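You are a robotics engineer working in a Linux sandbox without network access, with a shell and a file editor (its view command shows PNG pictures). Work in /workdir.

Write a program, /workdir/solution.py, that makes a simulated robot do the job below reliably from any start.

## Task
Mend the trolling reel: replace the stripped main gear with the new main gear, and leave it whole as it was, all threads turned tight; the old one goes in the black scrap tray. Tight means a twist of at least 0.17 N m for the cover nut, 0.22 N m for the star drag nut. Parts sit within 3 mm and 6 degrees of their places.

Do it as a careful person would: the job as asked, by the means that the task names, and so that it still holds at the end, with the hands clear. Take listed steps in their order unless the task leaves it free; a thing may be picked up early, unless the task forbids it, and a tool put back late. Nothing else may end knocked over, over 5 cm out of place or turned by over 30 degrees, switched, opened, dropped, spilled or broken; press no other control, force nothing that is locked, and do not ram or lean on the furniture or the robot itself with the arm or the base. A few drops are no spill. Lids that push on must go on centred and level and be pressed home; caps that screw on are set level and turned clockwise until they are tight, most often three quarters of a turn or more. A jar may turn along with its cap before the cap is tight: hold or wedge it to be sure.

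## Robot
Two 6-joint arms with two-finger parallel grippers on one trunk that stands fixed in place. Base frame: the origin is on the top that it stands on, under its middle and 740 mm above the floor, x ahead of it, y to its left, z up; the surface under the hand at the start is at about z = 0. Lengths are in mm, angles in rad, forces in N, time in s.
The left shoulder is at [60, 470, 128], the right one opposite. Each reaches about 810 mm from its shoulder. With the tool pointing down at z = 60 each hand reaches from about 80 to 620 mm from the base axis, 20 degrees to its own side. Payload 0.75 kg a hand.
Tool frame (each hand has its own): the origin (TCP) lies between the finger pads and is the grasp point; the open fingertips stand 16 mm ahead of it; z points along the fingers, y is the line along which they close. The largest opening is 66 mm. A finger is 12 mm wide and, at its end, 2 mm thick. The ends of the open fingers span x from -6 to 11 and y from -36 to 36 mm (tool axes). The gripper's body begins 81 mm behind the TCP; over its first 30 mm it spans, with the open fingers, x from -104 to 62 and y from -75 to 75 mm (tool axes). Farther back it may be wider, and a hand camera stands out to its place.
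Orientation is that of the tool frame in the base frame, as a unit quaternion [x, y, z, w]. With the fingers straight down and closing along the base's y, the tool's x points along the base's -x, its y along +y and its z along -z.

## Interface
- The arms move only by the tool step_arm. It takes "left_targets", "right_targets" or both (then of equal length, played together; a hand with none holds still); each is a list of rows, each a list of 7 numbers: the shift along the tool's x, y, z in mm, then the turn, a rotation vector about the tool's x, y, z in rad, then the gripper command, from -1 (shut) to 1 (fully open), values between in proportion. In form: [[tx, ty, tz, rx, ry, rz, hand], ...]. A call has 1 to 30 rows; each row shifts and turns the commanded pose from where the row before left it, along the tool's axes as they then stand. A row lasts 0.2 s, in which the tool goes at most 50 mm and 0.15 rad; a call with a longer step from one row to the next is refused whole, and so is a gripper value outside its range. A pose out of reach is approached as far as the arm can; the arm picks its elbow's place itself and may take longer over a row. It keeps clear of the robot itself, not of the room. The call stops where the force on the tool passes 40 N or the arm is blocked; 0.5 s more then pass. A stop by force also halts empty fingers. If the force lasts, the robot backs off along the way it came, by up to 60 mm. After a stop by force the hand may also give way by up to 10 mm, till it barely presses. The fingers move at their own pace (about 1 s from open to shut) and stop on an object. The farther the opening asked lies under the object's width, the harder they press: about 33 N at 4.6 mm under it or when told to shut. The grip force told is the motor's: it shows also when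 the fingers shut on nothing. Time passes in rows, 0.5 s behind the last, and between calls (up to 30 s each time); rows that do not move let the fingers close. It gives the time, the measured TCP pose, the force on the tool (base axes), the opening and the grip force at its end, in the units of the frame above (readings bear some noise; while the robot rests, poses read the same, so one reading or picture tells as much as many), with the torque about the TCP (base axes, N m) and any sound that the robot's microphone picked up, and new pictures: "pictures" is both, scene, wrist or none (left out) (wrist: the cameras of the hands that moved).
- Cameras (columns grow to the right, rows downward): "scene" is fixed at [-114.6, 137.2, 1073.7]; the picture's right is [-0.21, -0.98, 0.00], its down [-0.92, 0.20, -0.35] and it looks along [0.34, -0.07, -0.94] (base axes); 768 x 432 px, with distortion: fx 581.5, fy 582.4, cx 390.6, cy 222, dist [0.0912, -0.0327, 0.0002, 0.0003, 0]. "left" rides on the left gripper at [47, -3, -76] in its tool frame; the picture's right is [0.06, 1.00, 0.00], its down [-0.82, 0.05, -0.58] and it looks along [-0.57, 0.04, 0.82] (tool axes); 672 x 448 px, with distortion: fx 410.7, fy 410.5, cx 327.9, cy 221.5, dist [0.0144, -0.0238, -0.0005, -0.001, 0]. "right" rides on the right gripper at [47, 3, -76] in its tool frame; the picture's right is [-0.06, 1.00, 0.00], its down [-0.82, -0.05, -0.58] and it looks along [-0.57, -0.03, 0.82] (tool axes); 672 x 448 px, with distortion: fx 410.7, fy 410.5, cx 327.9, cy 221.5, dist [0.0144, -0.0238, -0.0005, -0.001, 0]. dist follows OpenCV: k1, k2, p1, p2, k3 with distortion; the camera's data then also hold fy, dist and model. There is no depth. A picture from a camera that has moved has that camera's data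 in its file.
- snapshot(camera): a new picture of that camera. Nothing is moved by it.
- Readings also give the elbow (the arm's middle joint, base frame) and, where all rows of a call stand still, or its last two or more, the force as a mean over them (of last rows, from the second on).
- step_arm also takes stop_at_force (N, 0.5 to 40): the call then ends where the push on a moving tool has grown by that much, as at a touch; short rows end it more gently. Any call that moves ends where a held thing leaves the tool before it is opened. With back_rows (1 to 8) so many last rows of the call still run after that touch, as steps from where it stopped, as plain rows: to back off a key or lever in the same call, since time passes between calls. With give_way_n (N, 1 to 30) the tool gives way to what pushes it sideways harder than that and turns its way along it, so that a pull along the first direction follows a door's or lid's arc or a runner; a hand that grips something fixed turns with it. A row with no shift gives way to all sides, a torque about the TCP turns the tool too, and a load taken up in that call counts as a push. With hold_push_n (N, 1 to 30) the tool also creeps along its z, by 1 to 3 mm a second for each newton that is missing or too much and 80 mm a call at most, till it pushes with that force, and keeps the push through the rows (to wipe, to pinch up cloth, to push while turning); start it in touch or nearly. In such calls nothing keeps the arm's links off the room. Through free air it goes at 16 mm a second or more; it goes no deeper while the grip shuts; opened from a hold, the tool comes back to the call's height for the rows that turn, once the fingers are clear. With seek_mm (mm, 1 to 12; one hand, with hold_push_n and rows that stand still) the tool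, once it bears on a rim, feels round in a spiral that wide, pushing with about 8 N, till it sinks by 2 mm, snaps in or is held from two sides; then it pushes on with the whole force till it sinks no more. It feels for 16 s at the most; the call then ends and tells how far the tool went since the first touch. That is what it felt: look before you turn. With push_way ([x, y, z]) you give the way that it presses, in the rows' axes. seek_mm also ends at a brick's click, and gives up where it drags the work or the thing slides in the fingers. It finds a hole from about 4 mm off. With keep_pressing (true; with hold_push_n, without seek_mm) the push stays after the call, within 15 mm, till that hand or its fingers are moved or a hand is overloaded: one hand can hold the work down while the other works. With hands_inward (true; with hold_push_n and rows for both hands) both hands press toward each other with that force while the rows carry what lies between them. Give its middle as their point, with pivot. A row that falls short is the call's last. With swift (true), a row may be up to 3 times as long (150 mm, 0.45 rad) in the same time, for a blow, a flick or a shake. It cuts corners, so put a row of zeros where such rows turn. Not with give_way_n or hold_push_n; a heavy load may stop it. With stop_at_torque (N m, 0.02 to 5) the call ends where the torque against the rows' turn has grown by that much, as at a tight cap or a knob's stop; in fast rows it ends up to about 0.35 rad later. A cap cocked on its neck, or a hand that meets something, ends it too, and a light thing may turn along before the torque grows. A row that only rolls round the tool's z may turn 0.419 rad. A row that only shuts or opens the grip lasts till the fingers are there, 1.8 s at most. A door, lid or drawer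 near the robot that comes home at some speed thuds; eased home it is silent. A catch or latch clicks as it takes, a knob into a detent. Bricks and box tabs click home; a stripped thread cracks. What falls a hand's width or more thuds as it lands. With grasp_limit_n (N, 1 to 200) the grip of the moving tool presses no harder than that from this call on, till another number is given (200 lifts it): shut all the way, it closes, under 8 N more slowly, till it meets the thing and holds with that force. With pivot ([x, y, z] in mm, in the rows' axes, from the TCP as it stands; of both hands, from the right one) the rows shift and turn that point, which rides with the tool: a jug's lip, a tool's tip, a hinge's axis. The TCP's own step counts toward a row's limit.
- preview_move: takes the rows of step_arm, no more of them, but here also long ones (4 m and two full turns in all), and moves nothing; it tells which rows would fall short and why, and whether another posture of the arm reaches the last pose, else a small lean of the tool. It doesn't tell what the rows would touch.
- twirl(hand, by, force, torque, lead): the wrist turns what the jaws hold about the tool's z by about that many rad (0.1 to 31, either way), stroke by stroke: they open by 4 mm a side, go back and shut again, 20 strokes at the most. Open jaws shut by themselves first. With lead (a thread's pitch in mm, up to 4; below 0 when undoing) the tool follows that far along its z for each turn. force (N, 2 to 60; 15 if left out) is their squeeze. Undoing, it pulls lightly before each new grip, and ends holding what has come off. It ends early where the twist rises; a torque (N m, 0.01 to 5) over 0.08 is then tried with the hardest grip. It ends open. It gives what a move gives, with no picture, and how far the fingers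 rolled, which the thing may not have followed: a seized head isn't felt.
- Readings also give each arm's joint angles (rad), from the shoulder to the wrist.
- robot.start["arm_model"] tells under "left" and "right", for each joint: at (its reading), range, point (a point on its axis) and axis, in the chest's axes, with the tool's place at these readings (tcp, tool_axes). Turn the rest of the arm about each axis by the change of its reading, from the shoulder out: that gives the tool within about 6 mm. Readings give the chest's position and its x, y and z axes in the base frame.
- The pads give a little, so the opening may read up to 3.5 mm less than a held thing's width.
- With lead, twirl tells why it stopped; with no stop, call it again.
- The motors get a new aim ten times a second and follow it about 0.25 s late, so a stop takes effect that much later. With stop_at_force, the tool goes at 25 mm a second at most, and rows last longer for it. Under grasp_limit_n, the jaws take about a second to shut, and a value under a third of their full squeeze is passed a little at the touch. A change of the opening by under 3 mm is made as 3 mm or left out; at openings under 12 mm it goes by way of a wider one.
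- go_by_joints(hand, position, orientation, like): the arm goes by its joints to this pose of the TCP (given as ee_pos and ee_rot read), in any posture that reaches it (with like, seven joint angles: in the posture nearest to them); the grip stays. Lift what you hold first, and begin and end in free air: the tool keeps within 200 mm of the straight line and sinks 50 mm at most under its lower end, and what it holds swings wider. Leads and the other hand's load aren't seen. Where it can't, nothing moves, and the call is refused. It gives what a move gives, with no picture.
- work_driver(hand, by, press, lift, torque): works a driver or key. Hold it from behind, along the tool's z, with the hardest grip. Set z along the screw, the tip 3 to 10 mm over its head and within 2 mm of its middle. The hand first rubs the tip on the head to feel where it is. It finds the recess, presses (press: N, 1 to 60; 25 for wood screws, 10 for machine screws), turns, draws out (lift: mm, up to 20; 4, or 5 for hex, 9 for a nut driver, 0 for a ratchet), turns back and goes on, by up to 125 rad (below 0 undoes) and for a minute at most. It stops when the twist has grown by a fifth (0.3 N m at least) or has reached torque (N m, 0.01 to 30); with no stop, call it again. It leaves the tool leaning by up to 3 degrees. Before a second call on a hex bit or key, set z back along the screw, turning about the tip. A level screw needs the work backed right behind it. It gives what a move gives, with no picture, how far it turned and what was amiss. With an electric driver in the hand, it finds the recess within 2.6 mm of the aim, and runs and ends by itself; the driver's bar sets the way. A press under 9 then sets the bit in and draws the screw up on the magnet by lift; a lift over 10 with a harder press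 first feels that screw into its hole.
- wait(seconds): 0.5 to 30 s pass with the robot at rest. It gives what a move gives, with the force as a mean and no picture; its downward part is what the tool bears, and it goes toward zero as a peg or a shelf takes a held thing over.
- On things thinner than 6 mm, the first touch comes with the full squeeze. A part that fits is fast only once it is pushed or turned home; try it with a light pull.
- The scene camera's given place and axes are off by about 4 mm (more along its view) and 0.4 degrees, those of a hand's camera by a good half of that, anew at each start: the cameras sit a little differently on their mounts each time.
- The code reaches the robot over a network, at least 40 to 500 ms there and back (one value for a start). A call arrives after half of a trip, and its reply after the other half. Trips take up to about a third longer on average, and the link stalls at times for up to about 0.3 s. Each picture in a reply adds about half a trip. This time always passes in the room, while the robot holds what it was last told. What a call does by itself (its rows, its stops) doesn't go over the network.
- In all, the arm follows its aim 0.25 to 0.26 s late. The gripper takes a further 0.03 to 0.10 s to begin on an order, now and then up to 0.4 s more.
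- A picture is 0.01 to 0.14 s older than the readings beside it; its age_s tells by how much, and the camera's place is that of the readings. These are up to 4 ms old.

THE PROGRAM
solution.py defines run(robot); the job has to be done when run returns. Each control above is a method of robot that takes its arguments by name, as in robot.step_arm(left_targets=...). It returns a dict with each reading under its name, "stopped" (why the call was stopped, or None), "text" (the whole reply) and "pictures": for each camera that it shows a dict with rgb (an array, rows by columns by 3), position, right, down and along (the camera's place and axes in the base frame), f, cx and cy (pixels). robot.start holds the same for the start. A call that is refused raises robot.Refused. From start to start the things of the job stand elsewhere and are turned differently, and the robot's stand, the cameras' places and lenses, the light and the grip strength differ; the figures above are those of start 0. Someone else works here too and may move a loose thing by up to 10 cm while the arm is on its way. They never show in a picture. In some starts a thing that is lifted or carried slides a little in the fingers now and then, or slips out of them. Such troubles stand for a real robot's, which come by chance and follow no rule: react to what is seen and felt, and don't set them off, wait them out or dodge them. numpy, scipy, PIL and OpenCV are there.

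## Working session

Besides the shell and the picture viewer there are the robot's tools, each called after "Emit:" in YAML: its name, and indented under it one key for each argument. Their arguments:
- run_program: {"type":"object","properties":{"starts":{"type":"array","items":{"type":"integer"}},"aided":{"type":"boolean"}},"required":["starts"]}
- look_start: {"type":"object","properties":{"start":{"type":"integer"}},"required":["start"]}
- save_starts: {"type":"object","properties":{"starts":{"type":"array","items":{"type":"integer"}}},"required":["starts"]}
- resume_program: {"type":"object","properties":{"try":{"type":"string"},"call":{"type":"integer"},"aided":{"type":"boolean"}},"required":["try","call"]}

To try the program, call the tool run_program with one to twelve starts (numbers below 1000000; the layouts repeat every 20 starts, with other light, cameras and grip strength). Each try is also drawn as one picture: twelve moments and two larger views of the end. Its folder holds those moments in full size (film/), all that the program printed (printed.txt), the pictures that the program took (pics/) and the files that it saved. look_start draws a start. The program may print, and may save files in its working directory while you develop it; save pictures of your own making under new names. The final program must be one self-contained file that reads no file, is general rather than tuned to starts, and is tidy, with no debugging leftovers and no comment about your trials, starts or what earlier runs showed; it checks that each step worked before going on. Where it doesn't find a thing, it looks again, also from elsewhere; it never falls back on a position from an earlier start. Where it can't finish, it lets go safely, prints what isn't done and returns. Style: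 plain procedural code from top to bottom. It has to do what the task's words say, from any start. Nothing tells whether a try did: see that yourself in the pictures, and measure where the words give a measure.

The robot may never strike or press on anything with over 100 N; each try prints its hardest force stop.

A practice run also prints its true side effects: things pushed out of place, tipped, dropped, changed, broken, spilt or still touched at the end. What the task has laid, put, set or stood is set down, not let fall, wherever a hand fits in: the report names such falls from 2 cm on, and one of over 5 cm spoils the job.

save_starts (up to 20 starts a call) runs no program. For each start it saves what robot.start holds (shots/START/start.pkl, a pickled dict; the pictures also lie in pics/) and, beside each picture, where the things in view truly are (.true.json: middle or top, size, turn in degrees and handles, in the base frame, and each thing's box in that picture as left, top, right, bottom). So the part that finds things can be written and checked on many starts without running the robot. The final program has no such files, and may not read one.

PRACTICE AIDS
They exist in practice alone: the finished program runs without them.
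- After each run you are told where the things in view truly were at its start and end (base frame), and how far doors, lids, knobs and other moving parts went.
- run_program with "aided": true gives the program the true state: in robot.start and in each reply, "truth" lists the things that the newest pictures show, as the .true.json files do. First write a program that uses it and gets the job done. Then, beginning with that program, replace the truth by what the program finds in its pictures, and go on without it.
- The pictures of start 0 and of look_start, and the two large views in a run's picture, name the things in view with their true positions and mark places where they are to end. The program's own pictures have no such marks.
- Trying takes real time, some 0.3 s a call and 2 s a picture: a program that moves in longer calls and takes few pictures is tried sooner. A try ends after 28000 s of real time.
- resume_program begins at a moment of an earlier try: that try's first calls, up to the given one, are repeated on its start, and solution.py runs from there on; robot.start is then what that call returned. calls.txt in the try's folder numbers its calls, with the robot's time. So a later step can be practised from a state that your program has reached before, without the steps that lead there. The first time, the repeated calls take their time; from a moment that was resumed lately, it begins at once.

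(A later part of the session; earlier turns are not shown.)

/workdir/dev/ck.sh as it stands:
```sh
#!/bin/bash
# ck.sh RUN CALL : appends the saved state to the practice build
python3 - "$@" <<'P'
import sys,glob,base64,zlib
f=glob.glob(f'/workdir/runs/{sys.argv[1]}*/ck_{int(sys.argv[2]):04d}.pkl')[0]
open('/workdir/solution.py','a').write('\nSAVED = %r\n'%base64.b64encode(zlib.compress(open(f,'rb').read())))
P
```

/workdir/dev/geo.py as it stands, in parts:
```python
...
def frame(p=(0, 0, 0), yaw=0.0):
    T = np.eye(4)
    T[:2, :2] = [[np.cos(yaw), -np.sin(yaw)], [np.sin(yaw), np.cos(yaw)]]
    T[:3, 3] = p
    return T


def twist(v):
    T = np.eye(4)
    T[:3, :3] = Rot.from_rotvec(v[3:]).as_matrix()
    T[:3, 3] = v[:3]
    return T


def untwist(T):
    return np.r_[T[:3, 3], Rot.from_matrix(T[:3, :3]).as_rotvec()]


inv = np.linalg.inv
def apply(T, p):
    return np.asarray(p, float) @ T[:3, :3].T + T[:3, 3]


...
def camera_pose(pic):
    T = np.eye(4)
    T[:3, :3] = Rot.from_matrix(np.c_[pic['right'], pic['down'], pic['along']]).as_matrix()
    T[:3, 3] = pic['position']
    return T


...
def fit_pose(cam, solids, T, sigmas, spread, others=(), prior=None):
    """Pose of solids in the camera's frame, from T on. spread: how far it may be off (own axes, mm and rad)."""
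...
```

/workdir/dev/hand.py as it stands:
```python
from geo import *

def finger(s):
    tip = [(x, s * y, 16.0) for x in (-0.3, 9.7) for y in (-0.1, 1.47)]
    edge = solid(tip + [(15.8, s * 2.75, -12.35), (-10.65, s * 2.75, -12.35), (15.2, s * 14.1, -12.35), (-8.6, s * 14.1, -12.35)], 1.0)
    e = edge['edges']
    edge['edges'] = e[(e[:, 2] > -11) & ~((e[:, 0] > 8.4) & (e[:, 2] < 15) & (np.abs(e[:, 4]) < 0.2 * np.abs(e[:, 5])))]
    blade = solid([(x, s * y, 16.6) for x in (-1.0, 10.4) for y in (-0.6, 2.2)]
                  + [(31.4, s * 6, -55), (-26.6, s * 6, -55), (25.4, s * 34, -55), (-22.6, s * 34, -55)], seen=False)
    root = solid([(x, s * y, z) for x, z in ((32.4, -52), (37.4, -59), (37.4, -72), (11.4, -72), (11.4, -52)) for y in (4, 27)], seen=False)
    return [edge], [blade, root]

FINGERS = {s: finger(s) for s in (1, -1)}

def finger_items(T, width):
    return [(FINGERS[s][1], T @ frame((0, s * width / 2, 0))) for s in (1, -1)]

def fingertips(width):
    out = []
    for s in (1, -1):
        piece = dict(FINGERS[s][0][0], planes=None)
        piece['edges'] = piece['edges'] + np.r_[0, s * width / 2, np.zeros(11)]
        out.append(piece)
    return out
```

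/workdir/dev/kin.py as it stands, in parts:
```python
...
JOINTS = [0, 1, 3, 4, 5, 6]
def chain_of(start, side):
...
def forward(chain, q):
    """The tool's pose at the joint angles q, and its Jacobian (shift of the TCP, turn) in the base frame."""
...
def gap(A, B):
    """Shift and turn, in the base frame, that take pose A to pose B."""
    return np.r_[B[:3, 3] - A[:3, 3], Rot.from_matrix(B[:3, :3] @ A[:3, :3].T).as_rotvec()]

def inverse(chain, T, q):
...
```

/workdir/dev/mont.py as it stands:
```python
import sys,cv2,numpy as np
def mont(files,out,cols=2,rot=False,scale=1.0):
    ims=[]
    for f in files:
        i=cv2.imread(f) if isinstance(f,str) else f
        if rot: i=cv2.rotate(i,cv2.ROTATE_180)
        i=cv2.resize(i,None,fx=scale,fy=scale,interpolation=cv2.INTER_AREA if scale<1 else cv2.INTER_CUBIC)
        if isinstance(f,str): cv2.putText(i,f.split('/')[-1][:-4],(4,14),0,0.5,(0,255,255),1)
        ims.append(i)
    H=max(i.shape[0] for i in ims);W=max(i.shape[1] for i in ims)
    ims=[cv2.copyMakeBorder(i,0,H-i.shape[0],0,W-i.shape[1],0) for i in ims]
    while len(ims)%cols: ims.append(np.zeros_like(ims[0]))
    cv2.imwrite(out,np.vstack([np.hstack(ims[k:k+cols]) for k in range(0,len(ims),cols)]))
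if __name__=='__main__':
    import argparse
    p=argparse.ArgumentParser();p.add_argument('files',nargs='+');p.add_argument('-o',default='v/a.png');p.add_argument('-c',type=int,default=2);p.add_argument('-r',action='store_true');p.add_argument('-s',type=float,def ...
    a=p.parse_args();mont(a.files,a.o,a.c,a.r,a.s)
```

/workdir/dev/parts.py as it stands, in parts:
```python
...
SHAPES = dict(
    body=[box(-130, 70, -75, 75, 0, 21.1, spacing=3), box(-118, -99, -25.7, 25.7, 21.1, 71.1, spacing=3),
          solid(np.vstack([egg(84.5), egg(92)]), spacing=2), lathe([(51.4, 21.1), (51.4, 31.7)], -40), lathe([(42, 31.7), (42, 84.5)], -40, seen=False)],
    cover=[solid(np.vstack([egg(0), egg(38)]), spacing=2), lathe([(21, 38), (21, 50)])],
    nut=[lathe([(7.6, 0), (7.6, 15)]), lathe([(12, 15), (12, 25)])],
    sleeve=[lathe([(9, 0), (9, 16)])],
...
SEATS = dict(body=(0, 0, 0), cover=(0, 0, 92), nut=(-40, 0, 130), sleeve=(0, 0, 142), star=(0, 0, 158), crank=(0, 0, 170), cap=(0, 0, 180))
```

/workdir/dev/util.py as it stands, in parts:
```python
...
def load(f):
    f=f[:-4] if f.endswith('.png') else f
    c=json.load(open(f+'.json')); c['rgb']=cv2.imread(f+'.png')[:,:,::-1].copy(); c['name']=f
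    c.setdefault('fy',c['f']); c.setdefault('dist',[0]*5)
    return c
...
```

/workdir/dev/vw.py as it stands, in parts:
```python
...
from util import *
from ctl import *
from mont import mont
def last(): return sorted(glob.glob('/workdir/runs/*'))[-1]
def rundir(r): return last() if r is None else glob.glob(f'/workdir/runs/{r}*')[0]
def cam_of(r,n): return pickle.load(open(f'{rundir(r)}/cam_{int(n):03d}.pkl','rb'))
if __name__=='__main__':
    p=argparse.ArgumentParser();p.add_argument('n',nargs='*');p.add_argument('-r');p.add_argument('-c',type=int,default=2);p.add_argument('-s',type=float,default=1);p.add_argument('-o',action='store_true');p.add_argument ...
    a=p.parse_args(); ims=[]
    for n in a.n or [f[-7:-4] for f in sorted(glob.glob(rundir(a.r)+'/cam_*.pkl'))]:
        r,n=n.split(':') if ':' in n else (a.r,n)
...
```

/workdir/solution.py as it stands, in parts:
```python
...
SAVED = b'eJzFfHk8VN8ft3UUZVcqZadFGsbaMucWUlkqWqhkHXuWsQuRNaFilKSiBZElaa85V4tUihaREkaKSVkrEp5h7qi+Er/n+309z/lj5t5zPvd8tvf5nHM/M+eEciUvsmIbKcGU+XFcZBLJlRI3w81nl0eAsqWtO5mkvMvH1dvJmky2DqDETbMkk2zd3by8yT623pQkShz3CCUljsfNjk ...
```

```bash
cd /workdir/dev && mkdir -p old && mv e?.py t?.py t1?.py t8b.py x?.py x1?.py xl.py m1.py lib0.py old/ 2>/dev/null; cp ctl.py old/ctl0.py
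cat > ctl.py <<'E'
from geo import *
from kin import *
from hand import *
from parts import *

DOWN = np.diag([-1.0, 1, -1, 1])
OPEN = 66.0


class Trouble(Exception):
    pass


def down(p, heading):
    return frame(p, heading) @ DOWN


def heading_of(T):
    return np.arctan2(-T[0, 1], T[1, 1])


def wrap(angle, period=2 * np.pi):
    return (angle + period / 2) % period - period / 2


def note(arm, reply):
    side = arm['side']
    arm['read'] = np.eye(4)
    arm['read'][:3, :3], arm['read'][:3, 3] = Rot.from_quat(reply[side + '_ee_rot']).as_matrix(), reply[side + '_ee_pos']
    arm['q'] = inverse(arm['chain'], arm['read'], np.array(reply[side + '_joint angles'])[JOINTS])
    arm['width'] = reply[side + '_grip_width']
    arm['force'], arm['torque'] = np.array(reply[side + '_wrist_force']), np.array(reply[side + '_wrist_torque'])
    arm['stopped'], arm['text'] = reply['stopped'], reply['text']


def new_arm(robot, side):
    arm = dict(side=side, chain=chain_of(robot.start, side), errors=np.zeros(12), grip=OPEN, held=None,
               doubt=np.diag(np.r_[[0.025] * 6, .5, .5, 2, .004, .004, .004, 10, 10, 1, .1] ** 2),
               droop=np.array([0, -0.012, -0.002, 0, 0, 0]), trim=np.zeros(6), slack=0.008, way=1)
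    note(arm, robot.start)
    arm['aim'], arm['goal'], arm['shoulder'] = arm['read'], arm['q'], arm['chain']['points'][1]
    cam = dict(robot.start['pictures'][side])
    given = inv(camera_pose(cam)) @ arm['read']
    tool, score, _ = fit_pose(cam, fingertips(arm['width']), given, [16, 12, 10, 8, 6, 4, 3, 2, 1.5, 1, 1], [3, 3, 3, .003, .003, .003])
    dbg('mount', side, round(score, 2), untwist(inv(given) @ tool))
    arm['mount'], arm['given mount'] = inv(tool), inv(given)
    return arm


def true_pose(arm, q=None, errors=None):
    errors = arm['errors'] if errors is None else errors
    return forward(arm['chain'], (arm['q'] if q is None else q) + errors[:6])[0] @ twist(errors[6:])


def wanted(arm):
    return true_pose(arm, arm['goal'])


def joints_for(arm, T, near):
    """The angles that the motors read when the tool truly is at T."""
    return inverse(arm['chain'], T @ inv(twist(arm['errors'][6:])), near + arm['errors'][:6]) - arm['errors'][:6]


def bearing(arm, p):
    return np.arctan2(p[1] - arm['shoulder'][1], p[0] - arm['shoulder'][0])


def posture(arm, T):
    """Joint angles for T with the elbow up, or None where the arm can't take that pose with ease."""
    way = bearing(arm, T[:3, 3] - 200 * T[:3, 2])
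    q = joints_for(arm, T, np.array([way, 0.1, 1.4, 0, 1.6, wrap(way - heading_of(T))]))
    q[5] = wrap(q[5])
    low, high = arm['chain']['range'].T
    if np.abs(gap(true_pose(arm, q), T)).max() < 0.01 and (q > low + 0.12).all() and (q < high - 0.12).all() and q[2] > 0.4:
        return q


def within_reach(arm, T):
    """T, drawn toward the shoulder as far as needed."""
    way = bearing(arm, T[:3, 3])
    for back in range(0, 300, 3):
        near = frame((-back * np.cos(way), -back * np.sin(way), 0)) @ T
        if posture(arm, near) is not None:
            return near
    raise Trouble('a pose is out of reach')


def shifted(T, step):
    out = T.copy()
    out[:3, :3] = Rot.from_rotvec(step[3:]).as_matrix() @ T[:3, :3]
    out[:3, 3] += step[:3]
    return out


def line(A, B, pace):
    step = gap(A, B)
    n = int(max(np.linalg.norm(step[:3]) / pace, np.linalg.norm(step[3:]) / 0.12)) + 1
    return [shifted(A, step * k / n) for k in range(1, n + 1)]


def play(robot, arm, aims, **options):
    """Sends the commanded poses as rows. Tells whether all of them ran."""
    rows = [[float(v) for v in (*untwist(inv(A) @ B), np.clip(arm['grip'] / 33 - 1, -1, 1))] for A, B in zip([arm['aim']] + aims, aims)]
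    for k in range(0, len(rows), 30):
        note(arm, robot.step_arm(**{arm['side'] + '_targets': rows[k:k + 30]}, **options))
        if arm['stopped'] or 'out of reach' in arm['text']:
            state('STOP', arm)
            arm['aim'], arm['goal'], arm['trim'] = arm['read'], arm['q'], np.zeros(6)
            return False
    arm['aim'] = aims[-1].copy()
    return True


def command(arm, q):
    return forward(arm['chain'], q + arm['droop'] + arm['trim'] + np.eye(6)[1] * arm['way'] * arm['slack'])[0]


def anchor(robot, arm):
    """Takes the strain out of the arm and makes the commanded pose known again."""
    arm['way'], arm['goal'], arm['trim'] = 0, arm['q'], np.zeros(6)
    T = arm['aim'] = command(arm, arm['q'])
    note(arm, robot.go_by_joints(hand=arm['side'], position=T[:3, 3].tolist(), orientation=Rot.from_matrix(T[:3, :3]).as_quat().tolist(),
                                 like=np.insert(arm['q'], 2, 0).tolist()))


def follow(robot, arm, poses, **options):
    """Leads the tool through true poses, allowing for the joints' droop and the shoulder's slack."""
    aims, turning = [arm['aim']], arm['q'][1]
    for T in poses:
        q = arm['goal'] = joints_for(arm, T, arm['goal'])
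        if abs(q[1] - turning) > 0.002:
            arm['way'] = np.sign(q[1] - turning)
        turning = turning + arm['way'] * max((q[1] - turning) * arm['way'], 0)
        aim = command(arm, q)
        step = gap(aims[-1], aim)
        aims += [aim] if max(np.linalg.norm(step[:3]) / 49, np.linalg.norm(step[3:]) / 0.149) < 1 else line(aims[-1], aim, 40)
    return play(robot, arm, aims[1:], **options)


def settle(robot, arm, T, within):
    """Trims the command until the tool is at T. Tells how far off it stays."""
    for n in range(9):
        miss = np.linalg.norm(gap(true_pose(arm), T)[:3] * (1, 1, 0.5))
        if miss < within * (1 + 0.08 * n) or n == 8:
            break
        arm['trim'] = np.clip(arm['trim'] + 0.7 * (joints_for(arm, T, arm['q']) - arm['q']), -0.035, 0.035)
        follow(robot, arm, [T, T])
    dbg('settle', n, gap(true_pose(arm), T) * (1, 1, 1, 57, 57, 57))
    return miss


def move(robot, arm, T, within=None, pace=35):
    """Takes the tool to T along a straight line."""
    T = within_reach(arm, T)
    start, turn = wanted(arm)[:3, 3], posture(arm, T) - arm['goal']
    way = T[:3, 3] - start
    n = int(max(np.linalg.norm(way) / pace, np.linalg.norm(turn[[0, 3, 5]]) / 0.13)) + 1
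    poses = [true_pose(arm, arm['goal'] + turn * k / n) for k in range(n + 1)]
    for k, P in enumerate(poses):
        P[:3, 3] = start + way * k / n
    if np.linalg.norm(way) > 60:
        arm['trim'] = np.zeros(6)
    done = follow(robot, arm, poses[1:-1] + line(poses[-2], T, min(pace, 10) if within else pace))
    if done and within:
        settle(robot, arm, T, within)
    return done


def rise(robot, arm, z, pace=20):
    T = wanted(arm)
    T[2, 3] = z
    return move(robot, arm, T, pace=pace)


def lower(robot, arm, depth, step=2.5):
    """Goes down step by step, by depth at most. Tells whether the tool has come to bear on something."""
    free = arm['force'][2]
    for _ in range(int(np.ceil(depth / step))):
        z = arm['read'][2, 3]
        done = follow(robot, arm, line(wanted(arm), frame((0, 0, -step)) @ wanted(arm), 3))
        state('lower', arm)
        if not done or arm['force'][2] > max(free, 2) + 5:
            return True
        if z - arm['read'][2, 3] > 0.7 * step:
            free = arm['force'][2]
    return False


def feel_slack(robot, arm):
    """Nods the shoulder to measure how far it trails either way."""
    q, lags = arm['goal'], []
    for ends in ((0, -0.06), (-0.06, 0)):
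        play(robot, arm, [forward(arm['chain'], q + np.eye(6)[1] * a)[0] for a in np.linspace(*ends, 12)])
        lags.append(q[1] + ends[1] - arm['q'][1])
    arm['droop'][1], arm['slack'], arm['way'], arm['trim'] = np.mean(lags), max(0.4 * (lags[1] - lags[0]), 0), 1, np.zeros(6)
    dbg('slack', np.multiply(lags, 1000))


def set_grip(robot, arm, width):
    arm['grip'] = width
    play(robot, arm, [arm['aim']])


def spin(robot, arm, by, lead=0.0, step=0.4, rest=0, **options):
    """Rolls the hand about the middle of its pads and follows a thread with that lead."""
    n = int(abs(by) / step) + 1
    turns = [frame((PAD, 0, lead * by / 2 / np.pi * k / n), by * k / n) @ frame((-PAD, 0, 0)) for k in range(1, n + 1)]
    start = wanted(arm)
    for D in turns[::3] + turns[-1:]:
        arm['goal'] = joints_for(arm, start @ D, arm['goal'])
    return play(robot, arm, [arm['aim'] @ D for D in turns + turns[-1:] * rest], **options)
E
cat >> hand.py <<'E'

TIP, PAD = 17.7, 3.7
E
cat > see.py <<'E'
from ctl import *

REEL_TOP = frame((0, 0, 150))
WIDE = (14, 14, 12, 10, 10, 8, 8, 6, 6, 4, 4, 3, 3, 2, 2)
NEAR = (8, 8, 6, 6, 4, 3, 3, 2, 2, 1.5, 1.5)


def look(robot, arm):
    cam = dict(robot.snapshot(camera=arm['side'])['pictures'][arm['side']])
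    cam['q'] = inverse(arm['chain'], camera_pose(cam) @ inv(arm['given mount']), arm['q'])
    cam['T'] = true_pose(arm, cam['q']) @ arm['mount']
    cam['hand'] = finger_items(inv(arm['mount']), arm['width'])
    return cam


def placed(solids, T):
    out = []
    for s in solids:
        e, R = s['edges'], T[:3, :3]
        s = dict(s, points=apply(T, s['points']), edges=np.c_[apply(T, e[:, :3]), e[:, 3:6] @ R.T, e[:, 6:9] @ R.T, e[:, 9:12] @ R.T, e[:, 12]])
        if s['planes'] is not None:
            normals = s['planes'][:, :3] @ R.T
            s.update(planes=np.c_[normals, s['planes'][:, 3] - normals @ T[:3, 3]], middle=apply(T, s['middle']))
        out.append(s)
    return out


def reel_shape(job):
    return [s for name, T in job['on reel'].items() for s in placed(SHAPES[name], T)]


def learn(job, arm, q, seen, H, moved):
    """Kalman step on the arm's joint and tool errors and the reel's place, from the reel's top seen in the camera's frame."""
    def miss(x):
        R = job['reel'] @ frame(x[12:15], x[15]) @ REEL_TOP
        return untwist(inv(seen) @ inv(true_pose(arm, q, x[:12]) @ arm['mount']) @ R)

    P = arm['doubt'] + np.diag(np.r_[np.zeros(12), moved, moved, min(moved, 0.7), moved / 80] ** 2)
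    x = np.r_[arm['errors'], 0, 0, 0, 0]
    r = miss(x)
    J = np.transpose([(miss(x + 1e-4 * d) - r) / 1e-4 for d in np.eye(16)])
    K = P @ J.T @ inv(J @ P @ J.T + inv(H) + np.diag(np.square([.3, .3, .3, .003, .003, .003])))
    x -= K @ r
    arm['doubt'] = P - K @ J @ P
    arm['errors'], job['reel'] = x[:12], job['reel'] @ frame(x[12:15], x[15])


def see_reel(robot, job, arm, sigmas=NEAR, moved=1.5):
    cam = look(robot, arm)
    others = cam['hand'] + ([(SHAPES[arm['held']], inv(arm['mount']) @ arm['hold'])] if arm['held'] else [])
    guess = inv(cam['T']) @ job['reel'] @ REEL_TOP
    seen, score, H = fit_pose(cam, placed(reel_shape(job), inv(REEL_TOP)), guess, sigmas, [8, 8, 8, .05, .05, .05], others)
    if score > 0.55:
        learn(job, arm, cam['q'], seen, H, moved)
    cam['T'] = true_pose(arm, cam['q']) @ arm['mount']
    cam['reel'] = seen @ inv(REEL_TOP)
    dbg('see', round(score, 2), untwist(inv(guess) @ seen) * (1, 1, 1, 57, 57, 57), untwist(inv(inv(cam['T']) @ job['reel'] @ REEL_TOP) @ seen) * (1, 1, 1, 57, 57, 57))
    keep(cam, job, arm)
    return score > 0.55


def see_held(robot, job, arm):
    cam = look(robot, arm)
    tool = inv(arm['mount'])
    seen, score, H = fit_pose(cam, placed(SHAPES[arm['held']], arm['hold']), tool, WIDE[3:] + (1.5, 1.5), [3, 1, 3, .02, .08, .02], cam['hand'])
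    dbg('held', arm['held'], round(score, 2), untwist(inv(tool) @ seen) * (1, 1, 1, 57, 57, 57))
    if score > 0.5:
        arm['hold'] = inv(tool) @ seen @ arm['hold']
    keep(cam, job, arm, 'held', [(arm['held'], tool @ arm['hold'])])
    return score > 0.5


def see_part(robot, job, arm, name):
    cam = look(robot, arm)
    guess = inv(cam['T']) @ job['lying'][name]
    seen, score, H = fit_pose(cam, SHAPES[name], guess, WIDE, [8, 8, 2, .01, .01, .1], cam['hand'])
    dbg('part', name, round(score, 2), untwist(inv(guess) @ seen) * (1, 1, 1, 57, 57, 57), (cam['T'] @ seen)[:3, 3])
    if score > 0.5:
        job['lying'][name] = cam['T'] @ seen
    keep(cam, job, arm, 'part', [(name, seen)])
    return score > 0.5
E
cat > harness.py <<'E'
import pickle, glob, os, time
np.set_printoptions(precision=2, suppress=True, linewidth=200)
DEV = dict(calls=0, shots=0, reply=None, job=None, truths={})
def dbg(*a):
    with open('log.txt', 'a') as f: print(f"[{DEV['calls']}]", *a, file=f)
def keep(cam, job, arm, tag='', show=()):
    c = {k: v for k, v in cam.items() if k not in ('edge', 'hand', 'rgb')}
    c['png'] = cv2.imencode('.png', cam['rgb'])[1]; c['show'] = list(show)
    pickle.dump(dict(cam=c, reel=job.get('reel'), on=dict(job.get('on reel', {})), lying=dict(job.get('lying', {})), width=arm['width'], mount=arm['mount'], side=arm['side'], tag=tag, held=arm['held'], hold=arm.get('hold'),
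                     truth=DEV['reply'].get('truth')), open(f"cam_{DEV['calls']:03d}.pkl", 'wb'))
def truth(name):
    return DEV['truths'].get(name)
def tr(name):
    t = truth(name); return t and (t['centre'], t['yaw'], t['tilt'])
class Counting:
    def __init__(s, robot): s._r = robot; s.start = robot.start; s.Refused = robot.Refused; s._see(robot.start)
    def _see(s, r):
        DEV['reply'] = r
        for t in r.get('truth') or ():
            if 'centre' in t: DEV['truths'][t['name']] = t
    def __getattr__(s, n):
        def f(**k):
            r = getattr(s._r, n)(**k); DEV['calls'] += 1; s._see(r)
            for l in r['text'].split('\n'):
                if 'heard' in l: dbg('HEARD', l[:200])
            return r
        return f
def checkpoint(job, name):
    pickle.dump((job, DEV['calls'], DEV.get('truths')), open(f"ck_{DEV['calls']:04d}.pkl", 'wb')); dbg('== checkpoint', name, 'call', DEV['calls'], 'cpu', round(time.process_time()))
def resumed(robot):
    if robot.start['clock'] > 0:
        import base64, zlib
        job, DEV['calls'], DEV['truths'] = pickle.loads(zlib.decompress(base64.b64decode(SAVED))); DEV['job'] = job; return job
def state(tag, arm):
    T = true_pose(arm); job = DEV['job']
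    if job and np.linalg.norm(T[:2, 3] - job['reel'][:2, 3]) < 120: T = inv(job['reel']) @ T
    extra = [l[:150] for l in arm['text'].split('\n') if not l.startswith(('left_', 'right_', 'chest', 'clock', 'truth', 'right joints', 'left joints'))]
    dbg(tag, 'pad', apply(T, (PAD, 0, TIP)).round(1), 'z', (T[:2, 2] * 57.3).round(1), 'lag', (gap(arm['read'], arm['aim']) * (1, 1, 1, 57, 57, 57)).round(1), 'w', arm['width'], 'F', arm['force'], arm['torque'], 'roll', round(arm['q'][5], 2), *extra)
def shot(robot, job, arm, tag=''):
    cam = look(robot, arm); keep(cam, job, arm, tag); return cam
E
cat > work.py <<'E'
from see import *

PITCH = 1.25
CLEAR = 198.0
# turn of the hand against the part, opening, height of the fingertips over the part's underside, width when held
GRIPS = dict(cap=(0, 34, 3, 17.6), crank=(0, 38, 2.5, 21), star=(0, 66, 2.5, 37), sleeve=(0, 34, 3, 16.4),
             nut=(0, 33, 15, 22.6), cover=(-np.pi / 2, 53, 40, 41))
SPOTS = dict(star=(270, -465), disc=(345, -465), cap=(240, -550), sleeve=(290, -550), nut=(340, -550), crank=(285, -625), cover=(445, -590))


def grasp(name, turn=0.0):
    """The tool's pose in the frame of a part that it holds."""
    return down((0, 0, GRIPS[name][2]), np.pi + GRIPS[name][0] + turn) @ frame((-PAD, 0, -TIP))


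def over_reel(job, p, turn):
    return job['reel'] @ down(p, np.pi + turn)


def travel(robot, arm, T, within=None):
    """Goes to T over the top of the reel."""
    z = CLEAR + TIP + (GRIPS[arm['held']][2] if arm['held'] else 15)
    if wanted(arm)[2, 3] < z - 5:
        rise(robot, arm, z, 30)
    if T[2, 3] < z - 5:
        move(robot, arm, frame((0, 0, z - T[2, 3])) @ T)
    move(robot, arm, T, within)


def calibrate(robot, job, arm):
    for n, (p, turn) in enumerate((((15, -35, 262), -0.9), ((20, 0, 255), 0), ((15, 20, 255), 0.7), ((0, -30, 240), -1.5))):
        move(robot, arm, over_reel(job, p, turn))
        if n == 0:
            feel_slack(robot, arm)
        see_reel(robot, job, arm, WIDE)
    dbg('errors', np.degrees(arm['errors'][:6]), arm['errors'][6:9], job['reel'][:3, 3])


def reach_for(robot, job, arm, name, turn=0.0):
    """Brings the open fingers round a part that is on the reel."""
    def goal():
        return job['reel'] @ job['on reel'][name] @ grasp(name, turn)

    arm['grip'] = OPEN
    travel(robot, arm, frame((0, 0, max(goal()[2, 3] + 22, 215) - goal()[2, 3])) @ goal())
    see_reel(robot, job, arm)
    arm['grip'] = GRIPS[name][1]
    move(robot, arm, frame((0, 0, 14)) @ goal(), 1.2, 20)
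    move(robot, arm, goal(), 0.9, 5)
    state('at ' + name, arm)


def take_hold(robot, job, arm, name):
    set_grip(robot, arm, 0)
    state('grip ' + name, arm)
    arm['held'], arm['hold'] = name, inv(true_pose(arm)) @ job['reel'] @ job['on reel'].pop(name)
    anchor(robot, arm)


def draw_off(robot, job, arm):
    rise(robot, arm, wanted(arm)[2, 3] + 12, 3)
    state('drawn', arm)
    rise(robot, arm, CLEAR + TIP + GRIPS[arm['held']][2], 8)
    state('up', arm)
    see_held(robot, job, arm)


def set_down(robot, job, arm, p):
    name = arm['held']
    T = down((0, 0, 0), 0)
    T[:3, 3] = np.add(p, (0, 0, 0)) - apply(T, arm['hold'][:3, 3])
    travel(robot, arm, frame((0, 0, 30)) @ T)
    see_held(robot, job, arm)
    move(robot, arm, frame((0, 0, 8)) @ T, 2, 8)
    lower(robot, arm, 25)
    job['lying'][name] = true_pose(arm) @ arm['hold']
    dbg('set', name, job['lying'][name][:3, 3])
    anchor(robot, arm)
    set_grip(robot, arm, GRIPS[name][1])
    arm['held'] = None
    state('open', arm)
    rise(robot, arm, wanted(arm)[2, 3] + 45, 10)
    set_grip(robot, arm, OPEN)
    see_part(robot, job, arm, name)


def pull_off(robot, job, arm, name):
    reach_for(robot, job, arm, name)
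    take_hold(robot, job, arm, name)
    draw_off(robot, job, arm)
    set_down(robot, job, arm, (*SPOTS[name], 0))


def unscrew(robot, job, arm, name):
    stroke = 5 * np.pi / 3 if name == 'star' else 1.8
    turned, seat = 0.0, job['on reel'][name]
    if name == 'star':
        roll = posture(arm, job['reel'] @ seat @ grasp(name))[5]
        turn = -np.floor((2.85 - roll) / (np.pi / 3)) * np.pi / 3
        stroke = np.floor((roll - turn + 2.85) / (np.pi / 3)) * np.pi / 3
    else:
        turn = -stroke / 2
    reach_for(robot, job, arm, name, turn)
    while turned < 9 * 2 * np.pi:
        set_grip(robot, arm, 0)
        state('grip', arm)
        z = arm['read'][2, 3]
        pull = dict(hold_push_n=2, push_way=[0, 0, -1], rest=5) if turned + stroke > 5 * 2 * np.pi else {}
        spin(robot, arm, -stroke, PITCH, stop_at_torque=0.9 if turned == 0 else 0.5, **pull)
        turned += stroke
        state('roll %.2f' % (turned / 6.283), arm)
        job['on reel'][name] = frame((0, 0, PITCH * turned / 2 / np.pi)) @ seat
        if pull:
            anchor(robot, arm)
        if arm['read'][2, 3] > z + 4:
            break
        set_grip(robot, arm, GRIPS[name][1])
        spin(robot, arm, stroke)
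        if name == 'star' or round(turned / stroke) % 3 == 0:
            see_reel(robot, job, arm)
        settle(robot, arm, job['reel'] @ job['on reel'][name] @ grasp(name, turn), 1.5)
    else:
        raise Trouble('the %s does not come off' % name)
    arm['held'], arm['hold'] = name, inv(grasp(name))
    job['on reel'].pop(name)
    draw_off(robot, job, arm)
    set_down(robot, job, arm, (*SPOTS[name], 0))
E
cat > y1.py <<'E'
def run(robot):
    robot = Counting(robot)
    t = truth('trolling reel')
    job = DEV['job'] = {'reel': frame((*t['centre'][:2], 0), np.radians(t['yaw'])) @ frame((30, 0, 0)), 'on reel': {n: frame(p) for n, p in SEATS.items()}, 'lying': {}}
    arm = job['right'] = new_arm(robot, 'right'); job['left'] = new_arm(robot, 'left')
    calibrate(robot, job, arm)
    for name in ('cap', 'crank', 'star', 'sleeve', 'nut', 'cover'):
        (unscrew if name in ('star', 'nut') else pull_off)(robot, job, arm, name)
        checkpoint(job, name)
    for p, turn in (((-20, -55, 215), -1.4), ((-20, -45, 175), -np.pi / 2), ((25, 0, 215), 0), ((15, 20, 215), 0.8), ((10, 0, 215), 0), ((10, 0, 165), 0)):
        (travel if p[0] == -20 and p[1] == -55 else move)(robot, arm, over_reel(job, p, turn)); see_reel(robot, job, arm)
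    robot.snapshot(camera='scene')
    dbg([(t['name'], t['centre'], t.get('size'), t['yaw'], t['tilt']) for t in DEV['truths'].values()])
    checkpoint(job, 'inside')
E
cat > build.sh <<'E'
#!/bin/bash
cd /workdir/dev; cat "$@" | grep -v -E '^from (geo|kin|hand|util|ctl|parts|see|work|find) import' > ../solution.py
E
cat > b.sh <<'E'
#!/bin/bash
cd /workdir/dev; ./build.sh geo.py kin.py hand.py parts.py ctl.py see.py work.py harness.py $1; [ -n "$2" ] && ./ck.sh $2 $3; python3 -m py_compile ../solution.py
E
python3 - <<'E'
s=open('/workdir/dev/vw.py').read()
s=s.replace("from ctl import *","from see import *")
s=s.replace("def cam_of(r,n): return pickle.load(open(f'{rundir(r)}/cam_{int(n):03d}.pkl','rb'))",
"""def cam_of(r,n):
    d=pickle.load(open(f'{rundir(r)}/cam_{int(n):03d}.pkl','rb'))
    if 'png' in d['cam']: d['cam']['rgb']=cv2.imdecode(d['cam']['png'],1)
    return d""")
s=s.replace("glob.glob(f'/workdir/runs/{r}*')[0]","(glob.glob(f'/workdir/runs/{r}')+glob.glob(f'/workdir/runs/{r}*'))[0]")
s=s.replace("f[-7:-4] for f in","f.split('_')[-1][:-4] for f in")
open('/workdir/dev/vw.py','w').write(s)
E
cat > lg.sh <<'E'
#!/bin/bash
cd /workdir; d=runs/$1; [ -n "$1" -a -d "$d" ] || d=$(ls -d runs/$1* | tail -1)
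sed -e "s/stops so far.*//" -e 's/(the readings are from after the stop); //' -e 's/the commanded pose is now the measured one/REBASED/' -e 's/  */ /g' -e 's/\[ /[/g' -e 's/ \]/]/g' $d/log.txt
E
./b.sh y1.py; df -h /workdir | tail -1
```

```text
/dev/vda        252G  1.9G   80G   3% /
```

Emit:
run_program:
  starts: [0,1,17]
  aided: true

```text
start 0: the program ran to its end; ended at 573 s after 352 calls; force stops 0; side effects: troll cover is still touched; picture: runs/021_start0/film.png
truly, at the start (base frame, mm): trolling reel middle [218.0, -14.0, 96.0], turned -55.0 degrees; new main gear middle [213.0, 205.0, 13.0], turned -97.0 degrees; side cover middle [219.0, -16.0, 117.0], turned -55.0 degrees; reel crank middle [236.0, -38.0, 187.0], turned -55.0 degrees; cover nut middle [213.0, -6.0, 142.0], turned -55.0 degrees; star drag nut middle [236.0, -38.0, 164.0], turned -55.0 degrees; crank cap middle [236.0, -38.0, 189.0], turned -55.0 degrees; black scrap tray top [200.0, -279.0, 4.0], turned -89.0 degrees; gear change leaflet middle [523.0, -143.0, 133.0], turned -87.0 degrees; black scrap tray middle [200.0, -279.0, 15.0], turned -89.0 degrees; decoy motor middle [530.0, 340.0, 27.0], turned 102.0 degrees; white spares tray middle [213.0, 205.0, 8.0], turned -97.0 degrees
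truly, at the end (base frame, mm): trolling reel middle [216.0, -54.0, 96.0], turned -61.0 degrees; new main gear middle [213.0, 205.0, 13.0], turned -97.0 degrees; side cover middle [217.0, -56.0, 117.0], turned -61.0 degrees; reel crank middle [287.0, -624.0, 18.0], turned -180.0 degrees; cover nut middle [211.0, -45.0, 142.0], turned -61.0 degrees; star drag nut middle [270.0, -450.0, 6.0], turned 5.0 degrees; crank cap middle [242.0, -549.0, 9.0], turned -175.0 degrees; black scrap tray top [200.0, -279.0, 4.0], turned -89.0 degrees; black scrap tray middle [200.0, -279.0, 15.0], turned -89.0 degrees; gear change leaflet middle [523.0, -143.0, 133.0], turned -87.0 degrees; white spares tray middle [213.0, 205.0, 8.0], turned -97.0 degrees; decoy motor middle [530.0, 340.0, 27.0], turned 102.0 degrees

start 1: the program ran to its end; ended at 535 s after 353 calls; force stops 0; side effects: none; picture: runs/021_start1/film.png
truly, at the start (base frame, mm): trolling reel middle [209.0, -94.0, 96.0], turned -120.0 degrees; new main gear middle [248.0, 166.0, 13.0], turned -109.0 degrees; side cover middle [208.0, -96.0, 117.0], turned -120.0 degrees; reel crank middle [194.0, -120.0, 187.0], turned -120.0 degrees; cover nut middle [214.0, -85.0, 142.0], turned -120.0 degrees; star drag nut middle [194.0, -120.0, 164.0], turned -120.0 degrees; crank cap middle [194.0, -120.0, 189.0], turned -120.0 degrees; black scrap tray top [221.0, -331.0, 4.0], turned -94.0 degrees; black scrap tray middle [221.0, -331.0, 15.0], turned -94.0 degrees; gear change leaflet middle [556.0, -193.0, 133.0], turned -90.0 degrees; white spares tray middle [248.0, 166.0, 8.0], turned -109.0 degrees
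truly, at the end (base frame, mm): trolling reel middle [204.0, -102.0, 96.0], turned -118.0 degrees; new main gear middle [248.0, 166.0, 13.0], turned -109.0 degrees; drag drum middle [190.0, -128.0, 119.0], turned -118.0 degrees; side cover middle [443.0, -566.0, 25.0], turned -92.0 degrees; spacer sleeve middle [310.0, -580.0, 9.0], turned -126.0 degrees; reel crank middle [285.0, -630.0, 18.0], turned -179.0 degrees; cover nut middle [339.0, -553.0, 13.0], turned -127.0 degrees; star drag nut middle [270.0, -455.0, 6.0], turned -56.0 degrees; stripped main gear middle [190.0, -128.0, 105.0], turned -118.0 degrees; black scrap tray middle [221.0, -331.0, 15.0], turned -94.0 degrees; white spares tray middle [248.0, 166.0, 8.0], turned -109.0 degrees; gear change leaflet middle [556.0, -193.0, 133.0], turned -90.0 degrees

start 17: the program ran to its end; ended at 482 s after 380 calls; force stops 1, the hardest at 40 N; side effects: troll scrap was pushed out of place; picture: runs/021_start17/film.png
truly, at the start (base frame, mm): trolling reel middle [233.0, 27.0, 96.0], turned -91.0 degrees; new main gear middle [257.0, 236.0, 13.0], turned -74.0 degrees; side cover middle [233.0, 25.0, 117.0], turned -91.0 degrees; spacer sleeve middle [232.0, -3.0, 150.0], turned -91.0 degrees; reel crank middle [232.0, -3.0, 187.0], turned -91.0 degrees; cover nut middle [233.0, 37.0, 142.0], turned -91.0 degrees; star drag nut middle [232.0, -3.0, 164.0], turned -91.0 degrees; crank cap middle [232.0, -3.0, 189.0], turned -91.0 degrees; black scrap tray top [260.0, -224.0, 4.0], turned -89.0 degrees; black scrap tray middle [260.0, -224.0, 15.0], turned -89.0 degrees; white spares tray middle [257.0, 236.0, 8.0], turned -74.0 degrees; gear change leaflet middle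 [550.0, -71.0, 133.0], turned -88.0 degrees
truly, at the end (base frame, mm): trolling reel middle [236.0, -121.0, 96.0], turned -88.0 degrees; new main gear middle [257.0, 236.0, 13.0], turned -74.0 degrees; side cover middle [236.0, -123.0, 117.0], turned -88.0 degrees; spacer sleeve middle [237.0, -150.0, 150.0], turned -88.0 degrees; reel crank middle [277.0, -465.0, 30.0], turned -145.0 degrees; cover nut middle [236.0, -111.0, 142.0], turned -88.0 degrees; star drag nut middle [276.0, -465.0, 6.0], turned -59.0 degrees; crank cap middle [277.0, -464.0, 30.0], turned 99.0 degrees; black scrap tray top [269.0, -291.0, 4.0], turned -88.0 degrees; white spares tray middle [257.0, 236.0, 8.0], turned -74.0 degrees; black scrap tray middle [269.0, -291.0, 15.0], turned -88.0 degrees; gear change leaflet middle [550.0, -71.0, 133.0], turned -88.0 degrees
```

```bash
cd /workdir/dev; ./lg.sh 021_start1 | grep -v -E 'settle [0-3]|lower' | cut -c1-175 | awk 'NR<62 || NR>120' | grep -v -E '^\[(1[5-9]|2[0-7])[0-9]\] (grip|roll|see)'; python3 vw.py -r 021_start1 $(ls ../runs/021_start1/cam_* | tail -6 | sed 's/.*cam_//;s/.pkl//') -c 3 -s 0.9
```

```text
[0] mount right 0.81 [-0.64 -1.57 -3.05 0. -0. -0.]
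[0] mount left 0.85 [-1.9 0.72 -1.9 0. -0. 0.]
[3] slack [-20.3 0.42]
[4] see 0.81 [-1.62 6.38 -0.98 1.51 0.44 -3.11] [-0.02 -0.04 -0.07 0.04 -0.02 0.01]
[6] see 0.79 [-1.82 0.89 -0.54 0.4 0.15 0.12] [-0.07 0. -0.11 0.12 0.04 0.01]
[8] see 0.78 [-0.65 0.25 0.24 0.38 -0.2 0.07] [-0.03 0. 0.04 0.15 -0.08 0.01]
[10] see 0.8 [0.75 -1.58 0.06 -0.24 0.14 -0.04] [0.02 -0.03 -0. -0.11 0.07 -0.01]
[10] errors [-0. -0.2 -0.09 1.87 0.59 -1.21] [-0.09 0.26 -0.31] [190.3 -118.95 -0.]
[13] see 0.8 [-0.13 -0.19 -0.16 -0. 0.2 0.06] [-0.02 -0.01 -0.03 -0. 0.15 0.]
[16] at cap pad [-0.3 0.2 183.5] z [-0.1 0.7] lag [-0.8 -1.7 5.1 1.4 0.7 -0.] w 34.0 F [0.7 4.4 2.6] [-0.21 -0.03 0.04] roll 0.22
[17] grip cap pad [-0.3 -0.3 182.5] z [-0.3 0.5] lag [-0.4 -1.9 6.2 1.2 0.6 -0.] w 17.5 F [1.4 6. 4.2] [-0.16 0.05 -0.02] roll 0.22
[19] HEARD heard: pop
[19] drawn pad [1.3 -0.1 189.2] z [0.2 0.6] lag [0.2 0.3 12.8 1.5 -0.5 -0.1] w 17.5 F [0.1 1.4 -4.1] [0.24 0. -0.02] roll 0.22 heard: pop
[20] up pad [2.1 0.2 195.] z [0.5 0.6] lag [0.3 1. 13.7 1.8 -0.7 -0.1] w 17.5 F [0.5 0. -4.7] [0.17 0.02 0.01] roll 0.21
[21] held cap 0.77 [3.48 0.6 -3.21 0.92 -7.2 0.12]
[24] held cap 0.83 [-2.92 -0.3 3.78 -0.53 6.76 -0.11]
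[29] set cap [241.75 -550.83 -1.08]
[31] open pad [242.1 -550.7 1.8] z [0.1 -0.3] lag [1.8 -0.7 2.3 -0.3 -0.6 -0.1] w 33.6 F [2.1 -0.1 -1.] [-0.07 -0.08 0.05] roll -0.37
[34] part cap 0.86 [0.28 -0.16 0.39 -0.02 0.01 0.24] [241.47 -550.67 -0.7]
[34] == checkpoint cap call 34 cpu 2
[38] see 0.8 [0.75 0.09 0.02 0.02 0.26 0.09] [0.02 0. -0.01 0.02 0.21 0.]
[44] settle 5 [-0.71 0.68 0.4 -0.03 -0.06 -0.16]
[47] at crank pad [-0.2 -0.2 171.7] z [0.1 -0.2] lag [-1.1 0.8 3.1 0.5 -0.2 -0.] w 38.4 F [-0.6 0.1 1.9] [-0.04 -0.03 -0.01] roll 0.21
[48] grip crank pad [-0.2 -0.2 171.6] z [0.1 -0.2] lag [-1.1 0.8 3.2 0.5 -0.2 -0.] w 20.9 F [-0.5 -1. 2.7] [0.05 -0.02 -0.01] roll 0.21
[50] drawn pad [0.6 -0.1 178.2] z [0.4 -0.] lag [0. -0.2 12.9 1.5 -0.4 -0.1] w 20.9 F [1.8 4.7 -5.3] [0.19 -0.19 0.04] roll 0.21
[51] up pad [1.6 0.2 194.3] z [0.9 -0.1] lag [0. 0.3 13.9 1.9 -0.7 -0.2] w 20.9 F [0. 0. -4.1] [0.12 -0.14 -0.02] roll 0.21
[52] held crank 0.82 [-0.1 0.1 -0.26 -0.02 0.26 -0.08]
[55] held crank 0.83 [-0.32 -0.02 0.52 0.06 -0.51 0.08]
[60] set crank [285.87 -625.84 -0.47]
[62] open pad [285.4 -626. 1.5] z [-0.1 -0.4] lag [1.7 -0.8 3.1 -0.3 -0.7 0.2] w 38.0 F [-1.4 0.3 0.6] [-0.01 -0.06 -0.07] roll -0.55
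[65] part crank 0.84 [-0.06 -0.46 -0.68 -0.34 -0.08 0.] [285.93 -625.38 -1.15]
[65] == checkpoint crank call 65 cpu 2
[69] see 0.64 [-1.27 0.07 0.13 -0.1 -0.09 -0.08] [-0.04 -0.01 0.03 -0.06 -0.05 -0.01]
[74] at star pad [0.3 -0.7 159.7] z [-0. 0.1] lag [2.3 -0.2 13.1 1.9 -0.5 -0.] w 66.0 F [1.8 4.6 -0.5] [-0.13 0.09 0.02] roll 2.3
[75] grip pad [0.4 -0.9 160.5] z [-0. -0.] lag [2.5 -0.2 12.3 1.8 -0.6 0.1] w 37.5 F [-0.3 2.9 -3.7] [-0.32 0.1 -0.04] roll 2.3
[76] roll 0.67 pad [1.4 0.3 163.3] z [0.4 -0.8] lag [1.3 1.2 10.2 1.7 -0.9 0.4] w 36.8 F [3.2 7. 2.2] [-0.48 0.27 -0.04] roll -1.87
[79] see 0.63 [-0.12 -0.27 0.44 0.25 -0.01 0.38] [-0. -0. 0.07 0.18 -0.01 0.02]
[80] grip pad [0.8 -0.4 163.1] z [-0.5 -0.2] lag [2.4 0.2 10.1 1.4 -0.5 -0.1] w 36.6 F [3. 6.7 -0.5] [-0.34 0.17 -0.04] roll 2.29
[81] roll 1.33 pad [1.8 0.5 164.9] z [0.3 -0.8] lag [1.5 1.3 9. 1.7 -0.9 0.7] w 35.9 F [1.9 5.3 3.8] [-0.36 0.36 -0.05] roll -1.87
[84] see 0.62 [0.77 -0.18 -0.27 0.09 -0.06 -0.02] [0.03 -0. -0.04 0.07 -0.04 0.]
[86] grip pad [0.7 -0.2 164.] z [-0.5 -0.1] lag [0.6 -0.1 8.6 1.1 -0.4 -0.3] w 36.8 F [1.6 2.9 -4.1] [-0.1 -0.07 -0.01] roll 2.29
[87] roll 2.00 pad [2.9 0.2 165.4] z [0.2 -0.6] lag [0.7 1.8 7.9 1.4 -0.7 0.9] w 36.1 F [2.2 7.3 4.3] [-0.49 0.35 -0.11] roll -1.86
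[90] see 0.63 [1.57 -0.4 0.02 -0.04 -0.13 0.27] [0.06 -0.02 0.01 -0.03 -0.1 0.]
[91] grip pad [1.1 -0.1 165.1] z [-0.2 -0.1] lag [1.8 1.3 8.3 1.4 -0.6 -0.4] w 36.3 F [2.8 6.4 0.] [-0.32 0.13 0.05] roll 2.29
[92] roll 2.67 pad [1.6 0.4 166.6] z [0.3 -0.6] lag [0.9 1.8 7.5 1.5 -0.8 0.6] w 35.9 F [2.4 4.1 4.6] [-0.63 0.31 -0.11] roll -1.87
[95] see 0.63 [0.22 0.25 0.07 -0.1 -0.07 -0.02] [0.01 0.01 0.01 -0.08 -0.06 -0.01]
[96] grip pad [0.7 -0.3 165.8] z [-0.3 0.] lag [1.6 1.1 8.4 1.4 -0.4 -0.3] w 36.6 F [2.3 3.9 1.2] [-0.35 0.1 0.] roll 2.29
[97] roll 3.33 pad [1.4 0.3 167.5] z [0.4 -0.6] lag [0.7 1.8 7.4 1.6 -0.8 0.8] w 36.1 F [3.3 4.5 3.9] [-0.42 0.29 -0.08] roll -1.86
[100] see 0.62 [0.02 -0.04 -0.07 -0.07 -0.09 0.02] [0. -0. -0.01 -0.06 -0.08 -0.01]
[104] settle 4 [0.43 0.92 0.53 0.05 0.02 -0.23]
[105] grip pad [0.3 -0.3 164.6] z [-0.1 -0.1] lag [2.1 4.2 4.5 0.8 -0.1 0.2] w 38.4 F [-2. -3.1 0.5] [-0.07 0.05 0.04] roll 2.29
[106] roll 4.00 pad [1.4 0.7 165.1] z [1.1 -0.4] lag [1. 5.4 4.6 1.6 -0.5 0.7] w 38.4 F [-0.2 -0.1 9.8] [-0.89 0.03 -0.08] roll -1.88
[109] see 0.64 [-0.38 -0.23 0.09 -0. -0.04 0.07] [-0.01 -0.01 0.02 -0. -0.04 0.]
[112] grip pad [0.9 -0.2 167.1] z [-0.2 -0.2] lag [2.8 1.6 2.4 0.5 -0.2 -0.3] w 36.6 F [0.2 -1.2 1.9] [0. -0.17 0.] roll 2.29
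[113] roll 4.67 pad [1.6 0.6 168.5] z [0.6 -0.7] lag [1.7 2.4 1.7 0.9 -0.5 0.9] w 36.3 F [0.7 3.9 10.2] [-0.78 0.23 -0.04] roll -1.87
[116] see 0.63 [-0.01 0.1 0.1 0.09 -0.09 -0.15] [0. 0.01 0.02 0.08 -0.08 -0.]
[120] grip pad [0.8 -0.3 166.5] z [0. 0.] lag [3.1 4.6 3.4 0.9 -0.3 -0.1] w 37.5 F [-0.9 -4. 1.8] [-0.04 0.03 -0.04] roll 2.3
[121] roll 5.33 pad [1.7 0.2 169.] z [1.8 -0.4] lag [2.1 5.2 1.6 2.1 -1.1 0.6] w 36.3 F [0.3 -3.5 -8.7] [0.16 0.09 -0.03] roll -1.87
[125] see 0.63 [0.68 0.01 -0.1 0.08 -0.17 -0.08] [0.03 0. -0.01 0.07 -0.15 -0.]
[127] grip pad [0.8 -0.4 167.7] z [-1.5 0.] lag [0. 0.7 8.9 1.2 -0.4 0.2] w 37.3 F [2.5 7.3 -2.] [-0.34 0.18 -0.05] roll 2.3
[128] roll 6.00 pad [2.4 0.6 170.8] z [-0.5 -0.4] lag [-0.7 2.4 6.4 1.8 -0.8 0.8] w 35.9 F [1.5 3.9 -9.7] [0.31 0.21 -0.07] roll -1.87
[285] grip pad [-39.6 -0.1 150.8] z [0.1 -0.1] lag [-0.3 1.9 14.5 1.9 -0.8 0.3] w 22.5 F [1.2 3.2 -2.] [-0.05 0.04 -0.07] roll 1.07
[286] roll 6.02 pad [-38.4 0.8 151.3] z [0.5 -0.2] lag [-1.2 3.5 14.3 2.2 -0.7 0.7] w 22.5 F [-0.4 -3.7 -9.4] [0.3 -0.14 -0.01] roll -0.71
[290] see 0.7 [1.69 -0.02 0.09 0.15 -0.09 0.17] [0.06 -0.01 0.02 0.15 -0.09 -0.]
[293] grip pad [-39.7 -0.7 150.5] z [0.2 -0.2] lag [-0.9 -0.1 13.6 1.7 -0.9 0.2] w 22.5 F [3.8 6.8 0.1] [-0.16 0.08 -0.02] roll 1.07
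[294] roll 6.30 pad [-38.3 1.5 156.5] z [0.8 -0.] lag [-2.7 2.1 7.8 2.2 -0.6 0.4] w 22.5 F [1.2 0.1 -4.] [0.18 -0.07 0.] roll -0.71
[296] drawn pad [-35.3 2.1 162.2] z [1.6 0.2] lag [0.6 2. 14.3 1.9 -0.6 -0.1] w 22.5 F [-1.2 -2.6 -4.] [0.18 0.03 0.03] roll -0.72
[297] up pad [-36. 2.5 205.5] z [1.9 0.2] lag [-0.4 0.8 15.3 2.2 -0.8 -0.3] w 22.5 F [-0.6 1. -4.6] [0.16 0. -0.01] roll -0.72
[298] held nut 0.79 [-0.28 -0.06 -1.78 -0.21 -0.48 -0.]
[301] held nut 0.77 [-0.43 -0.19 2.04 -0.39 0.13 -0.01]
[306] set nut [341.69 -549.49 0.39]
[308] open pad [340.1 -549.4 15.8] z [0.1 -0.] lag [2.3 -0.6 3.3 -0.2 -0.8 0.] w 33.6 F [-0.2 -0.3 -1.3] [-0.03 -0.16 0.] roll -0.23
[311] part nut 0.76 [-0.04 -0.25 -1.63 -0.1 -0.11 0.11] [341.75 -549.22 -1.23]
[311] == checkpoint nut call 311 cpu 6
[315] see 0.82 [-0.23 1.59 -1.04 0.07 0.33 0.39] [0.02 0.05 -0.18 0.07 0.31 -0.02]
[319] at cover pad [0.7 0.4 131.2] z [0.2 0.1] lag [0.3 2.5 2.8 0.6 -0.2 0.1] w 52.9 F [-0.2 -3. 3.8] [0.04 -0.05 0.02] roll 1.74
[320] grip cover pad [0.3 0.3 131.2] z [0.1 0.] lag [0.2 2.1 2.8 0.5 -0.1 0.1] w 40.7 F [-2. -2.9 4.7] [0.11 -0.05 -0.01] roll 1.74
[322] drawn pad [0.5 1.2 137.7] z [0.5 0.] lag [-0.8 0.5 12.7 1.5 -0.7 -0.1] w 40.7 F [2.3 4.7 -6.7] [0.2 -0.1 0.02] roll 1.74
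[323] up pad [1.9 0.5 233.7] z [1. 0.2] lag [0.5 1.4 6. 1.1 -0.4 -0.] w 40.7 F [-2.5 -5.5 -4.6] [0.07 -0.11 -0.01] roll 1.74
[324] held cover 0.81 [1.35 -0.58 2.09 -1.11 -0.48 0.51]
[327] held cover 0.75 [-0.07 0.02 0.02 0.79 0.1 0.4]
[333] set cover [445.43 -590.36 -0.85]
[335] open pad [446.6 -590.4 40.5] z [-0.1 -0.2] lag [1.4 -0.4 4.6 -0.2 -0.7 0.] w 52.9 F [0.6 -1.1 1.1] [-0.03 -0.13 0.01] roll -0.25
[338] part cover 0.83 [-0.27 0.45 -0.36 0.17 0.37 -0.47] [445.89 -590.09 -1.2]
[338] == checkpoint cover call 338 cpu 6
[342] see 0.79 [-0.56 0.42 0.46 -0.2 -0.26 -0.28] [-0.15 0.04 0.11 -0.19 -0.25 -0.06]
[344] see 0.77 [-0.65 -0.3 0.31 -0.49 -0.21 -0.26] [-0.13 0.07 0.06 -0.46 -0.21 -0.08]
[346] see 0.83 [-0.59 0.54 -0.83 0.11 0.09 0.31] [0.02 -0.01 -0.21 0.1 0.09 0.02]
[348] see 0.82 [-0.32 -0.25 0.95 0.48 -0.28 0.1] [-0.1 -0.11 0.24 0.41 -0.24 0.02]
[350] see 0.83 [0.59 -0.03 -0.69 0.1 0.14 -0.15] [0.1 -0.03 -0.23 0.09 0.13 0.]
[352] see 0.8 [0.09 -0.26 -0.04 0.12 0.24 0.02] [0.1 -0.04 -0.12 0.11 0.23 0.01]
[353] [('trolling reel', [204.0, -102.0, 96.0], [200.0, 150.0, 191.0], -118.0, 0), ('new main gear', [248.0, 166.0, 13.0], [56.0, 56.0, 18.0], -109.0, 0), ('side cover', [443.
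[353] == checkpoint inside call 353 cpu 7
```

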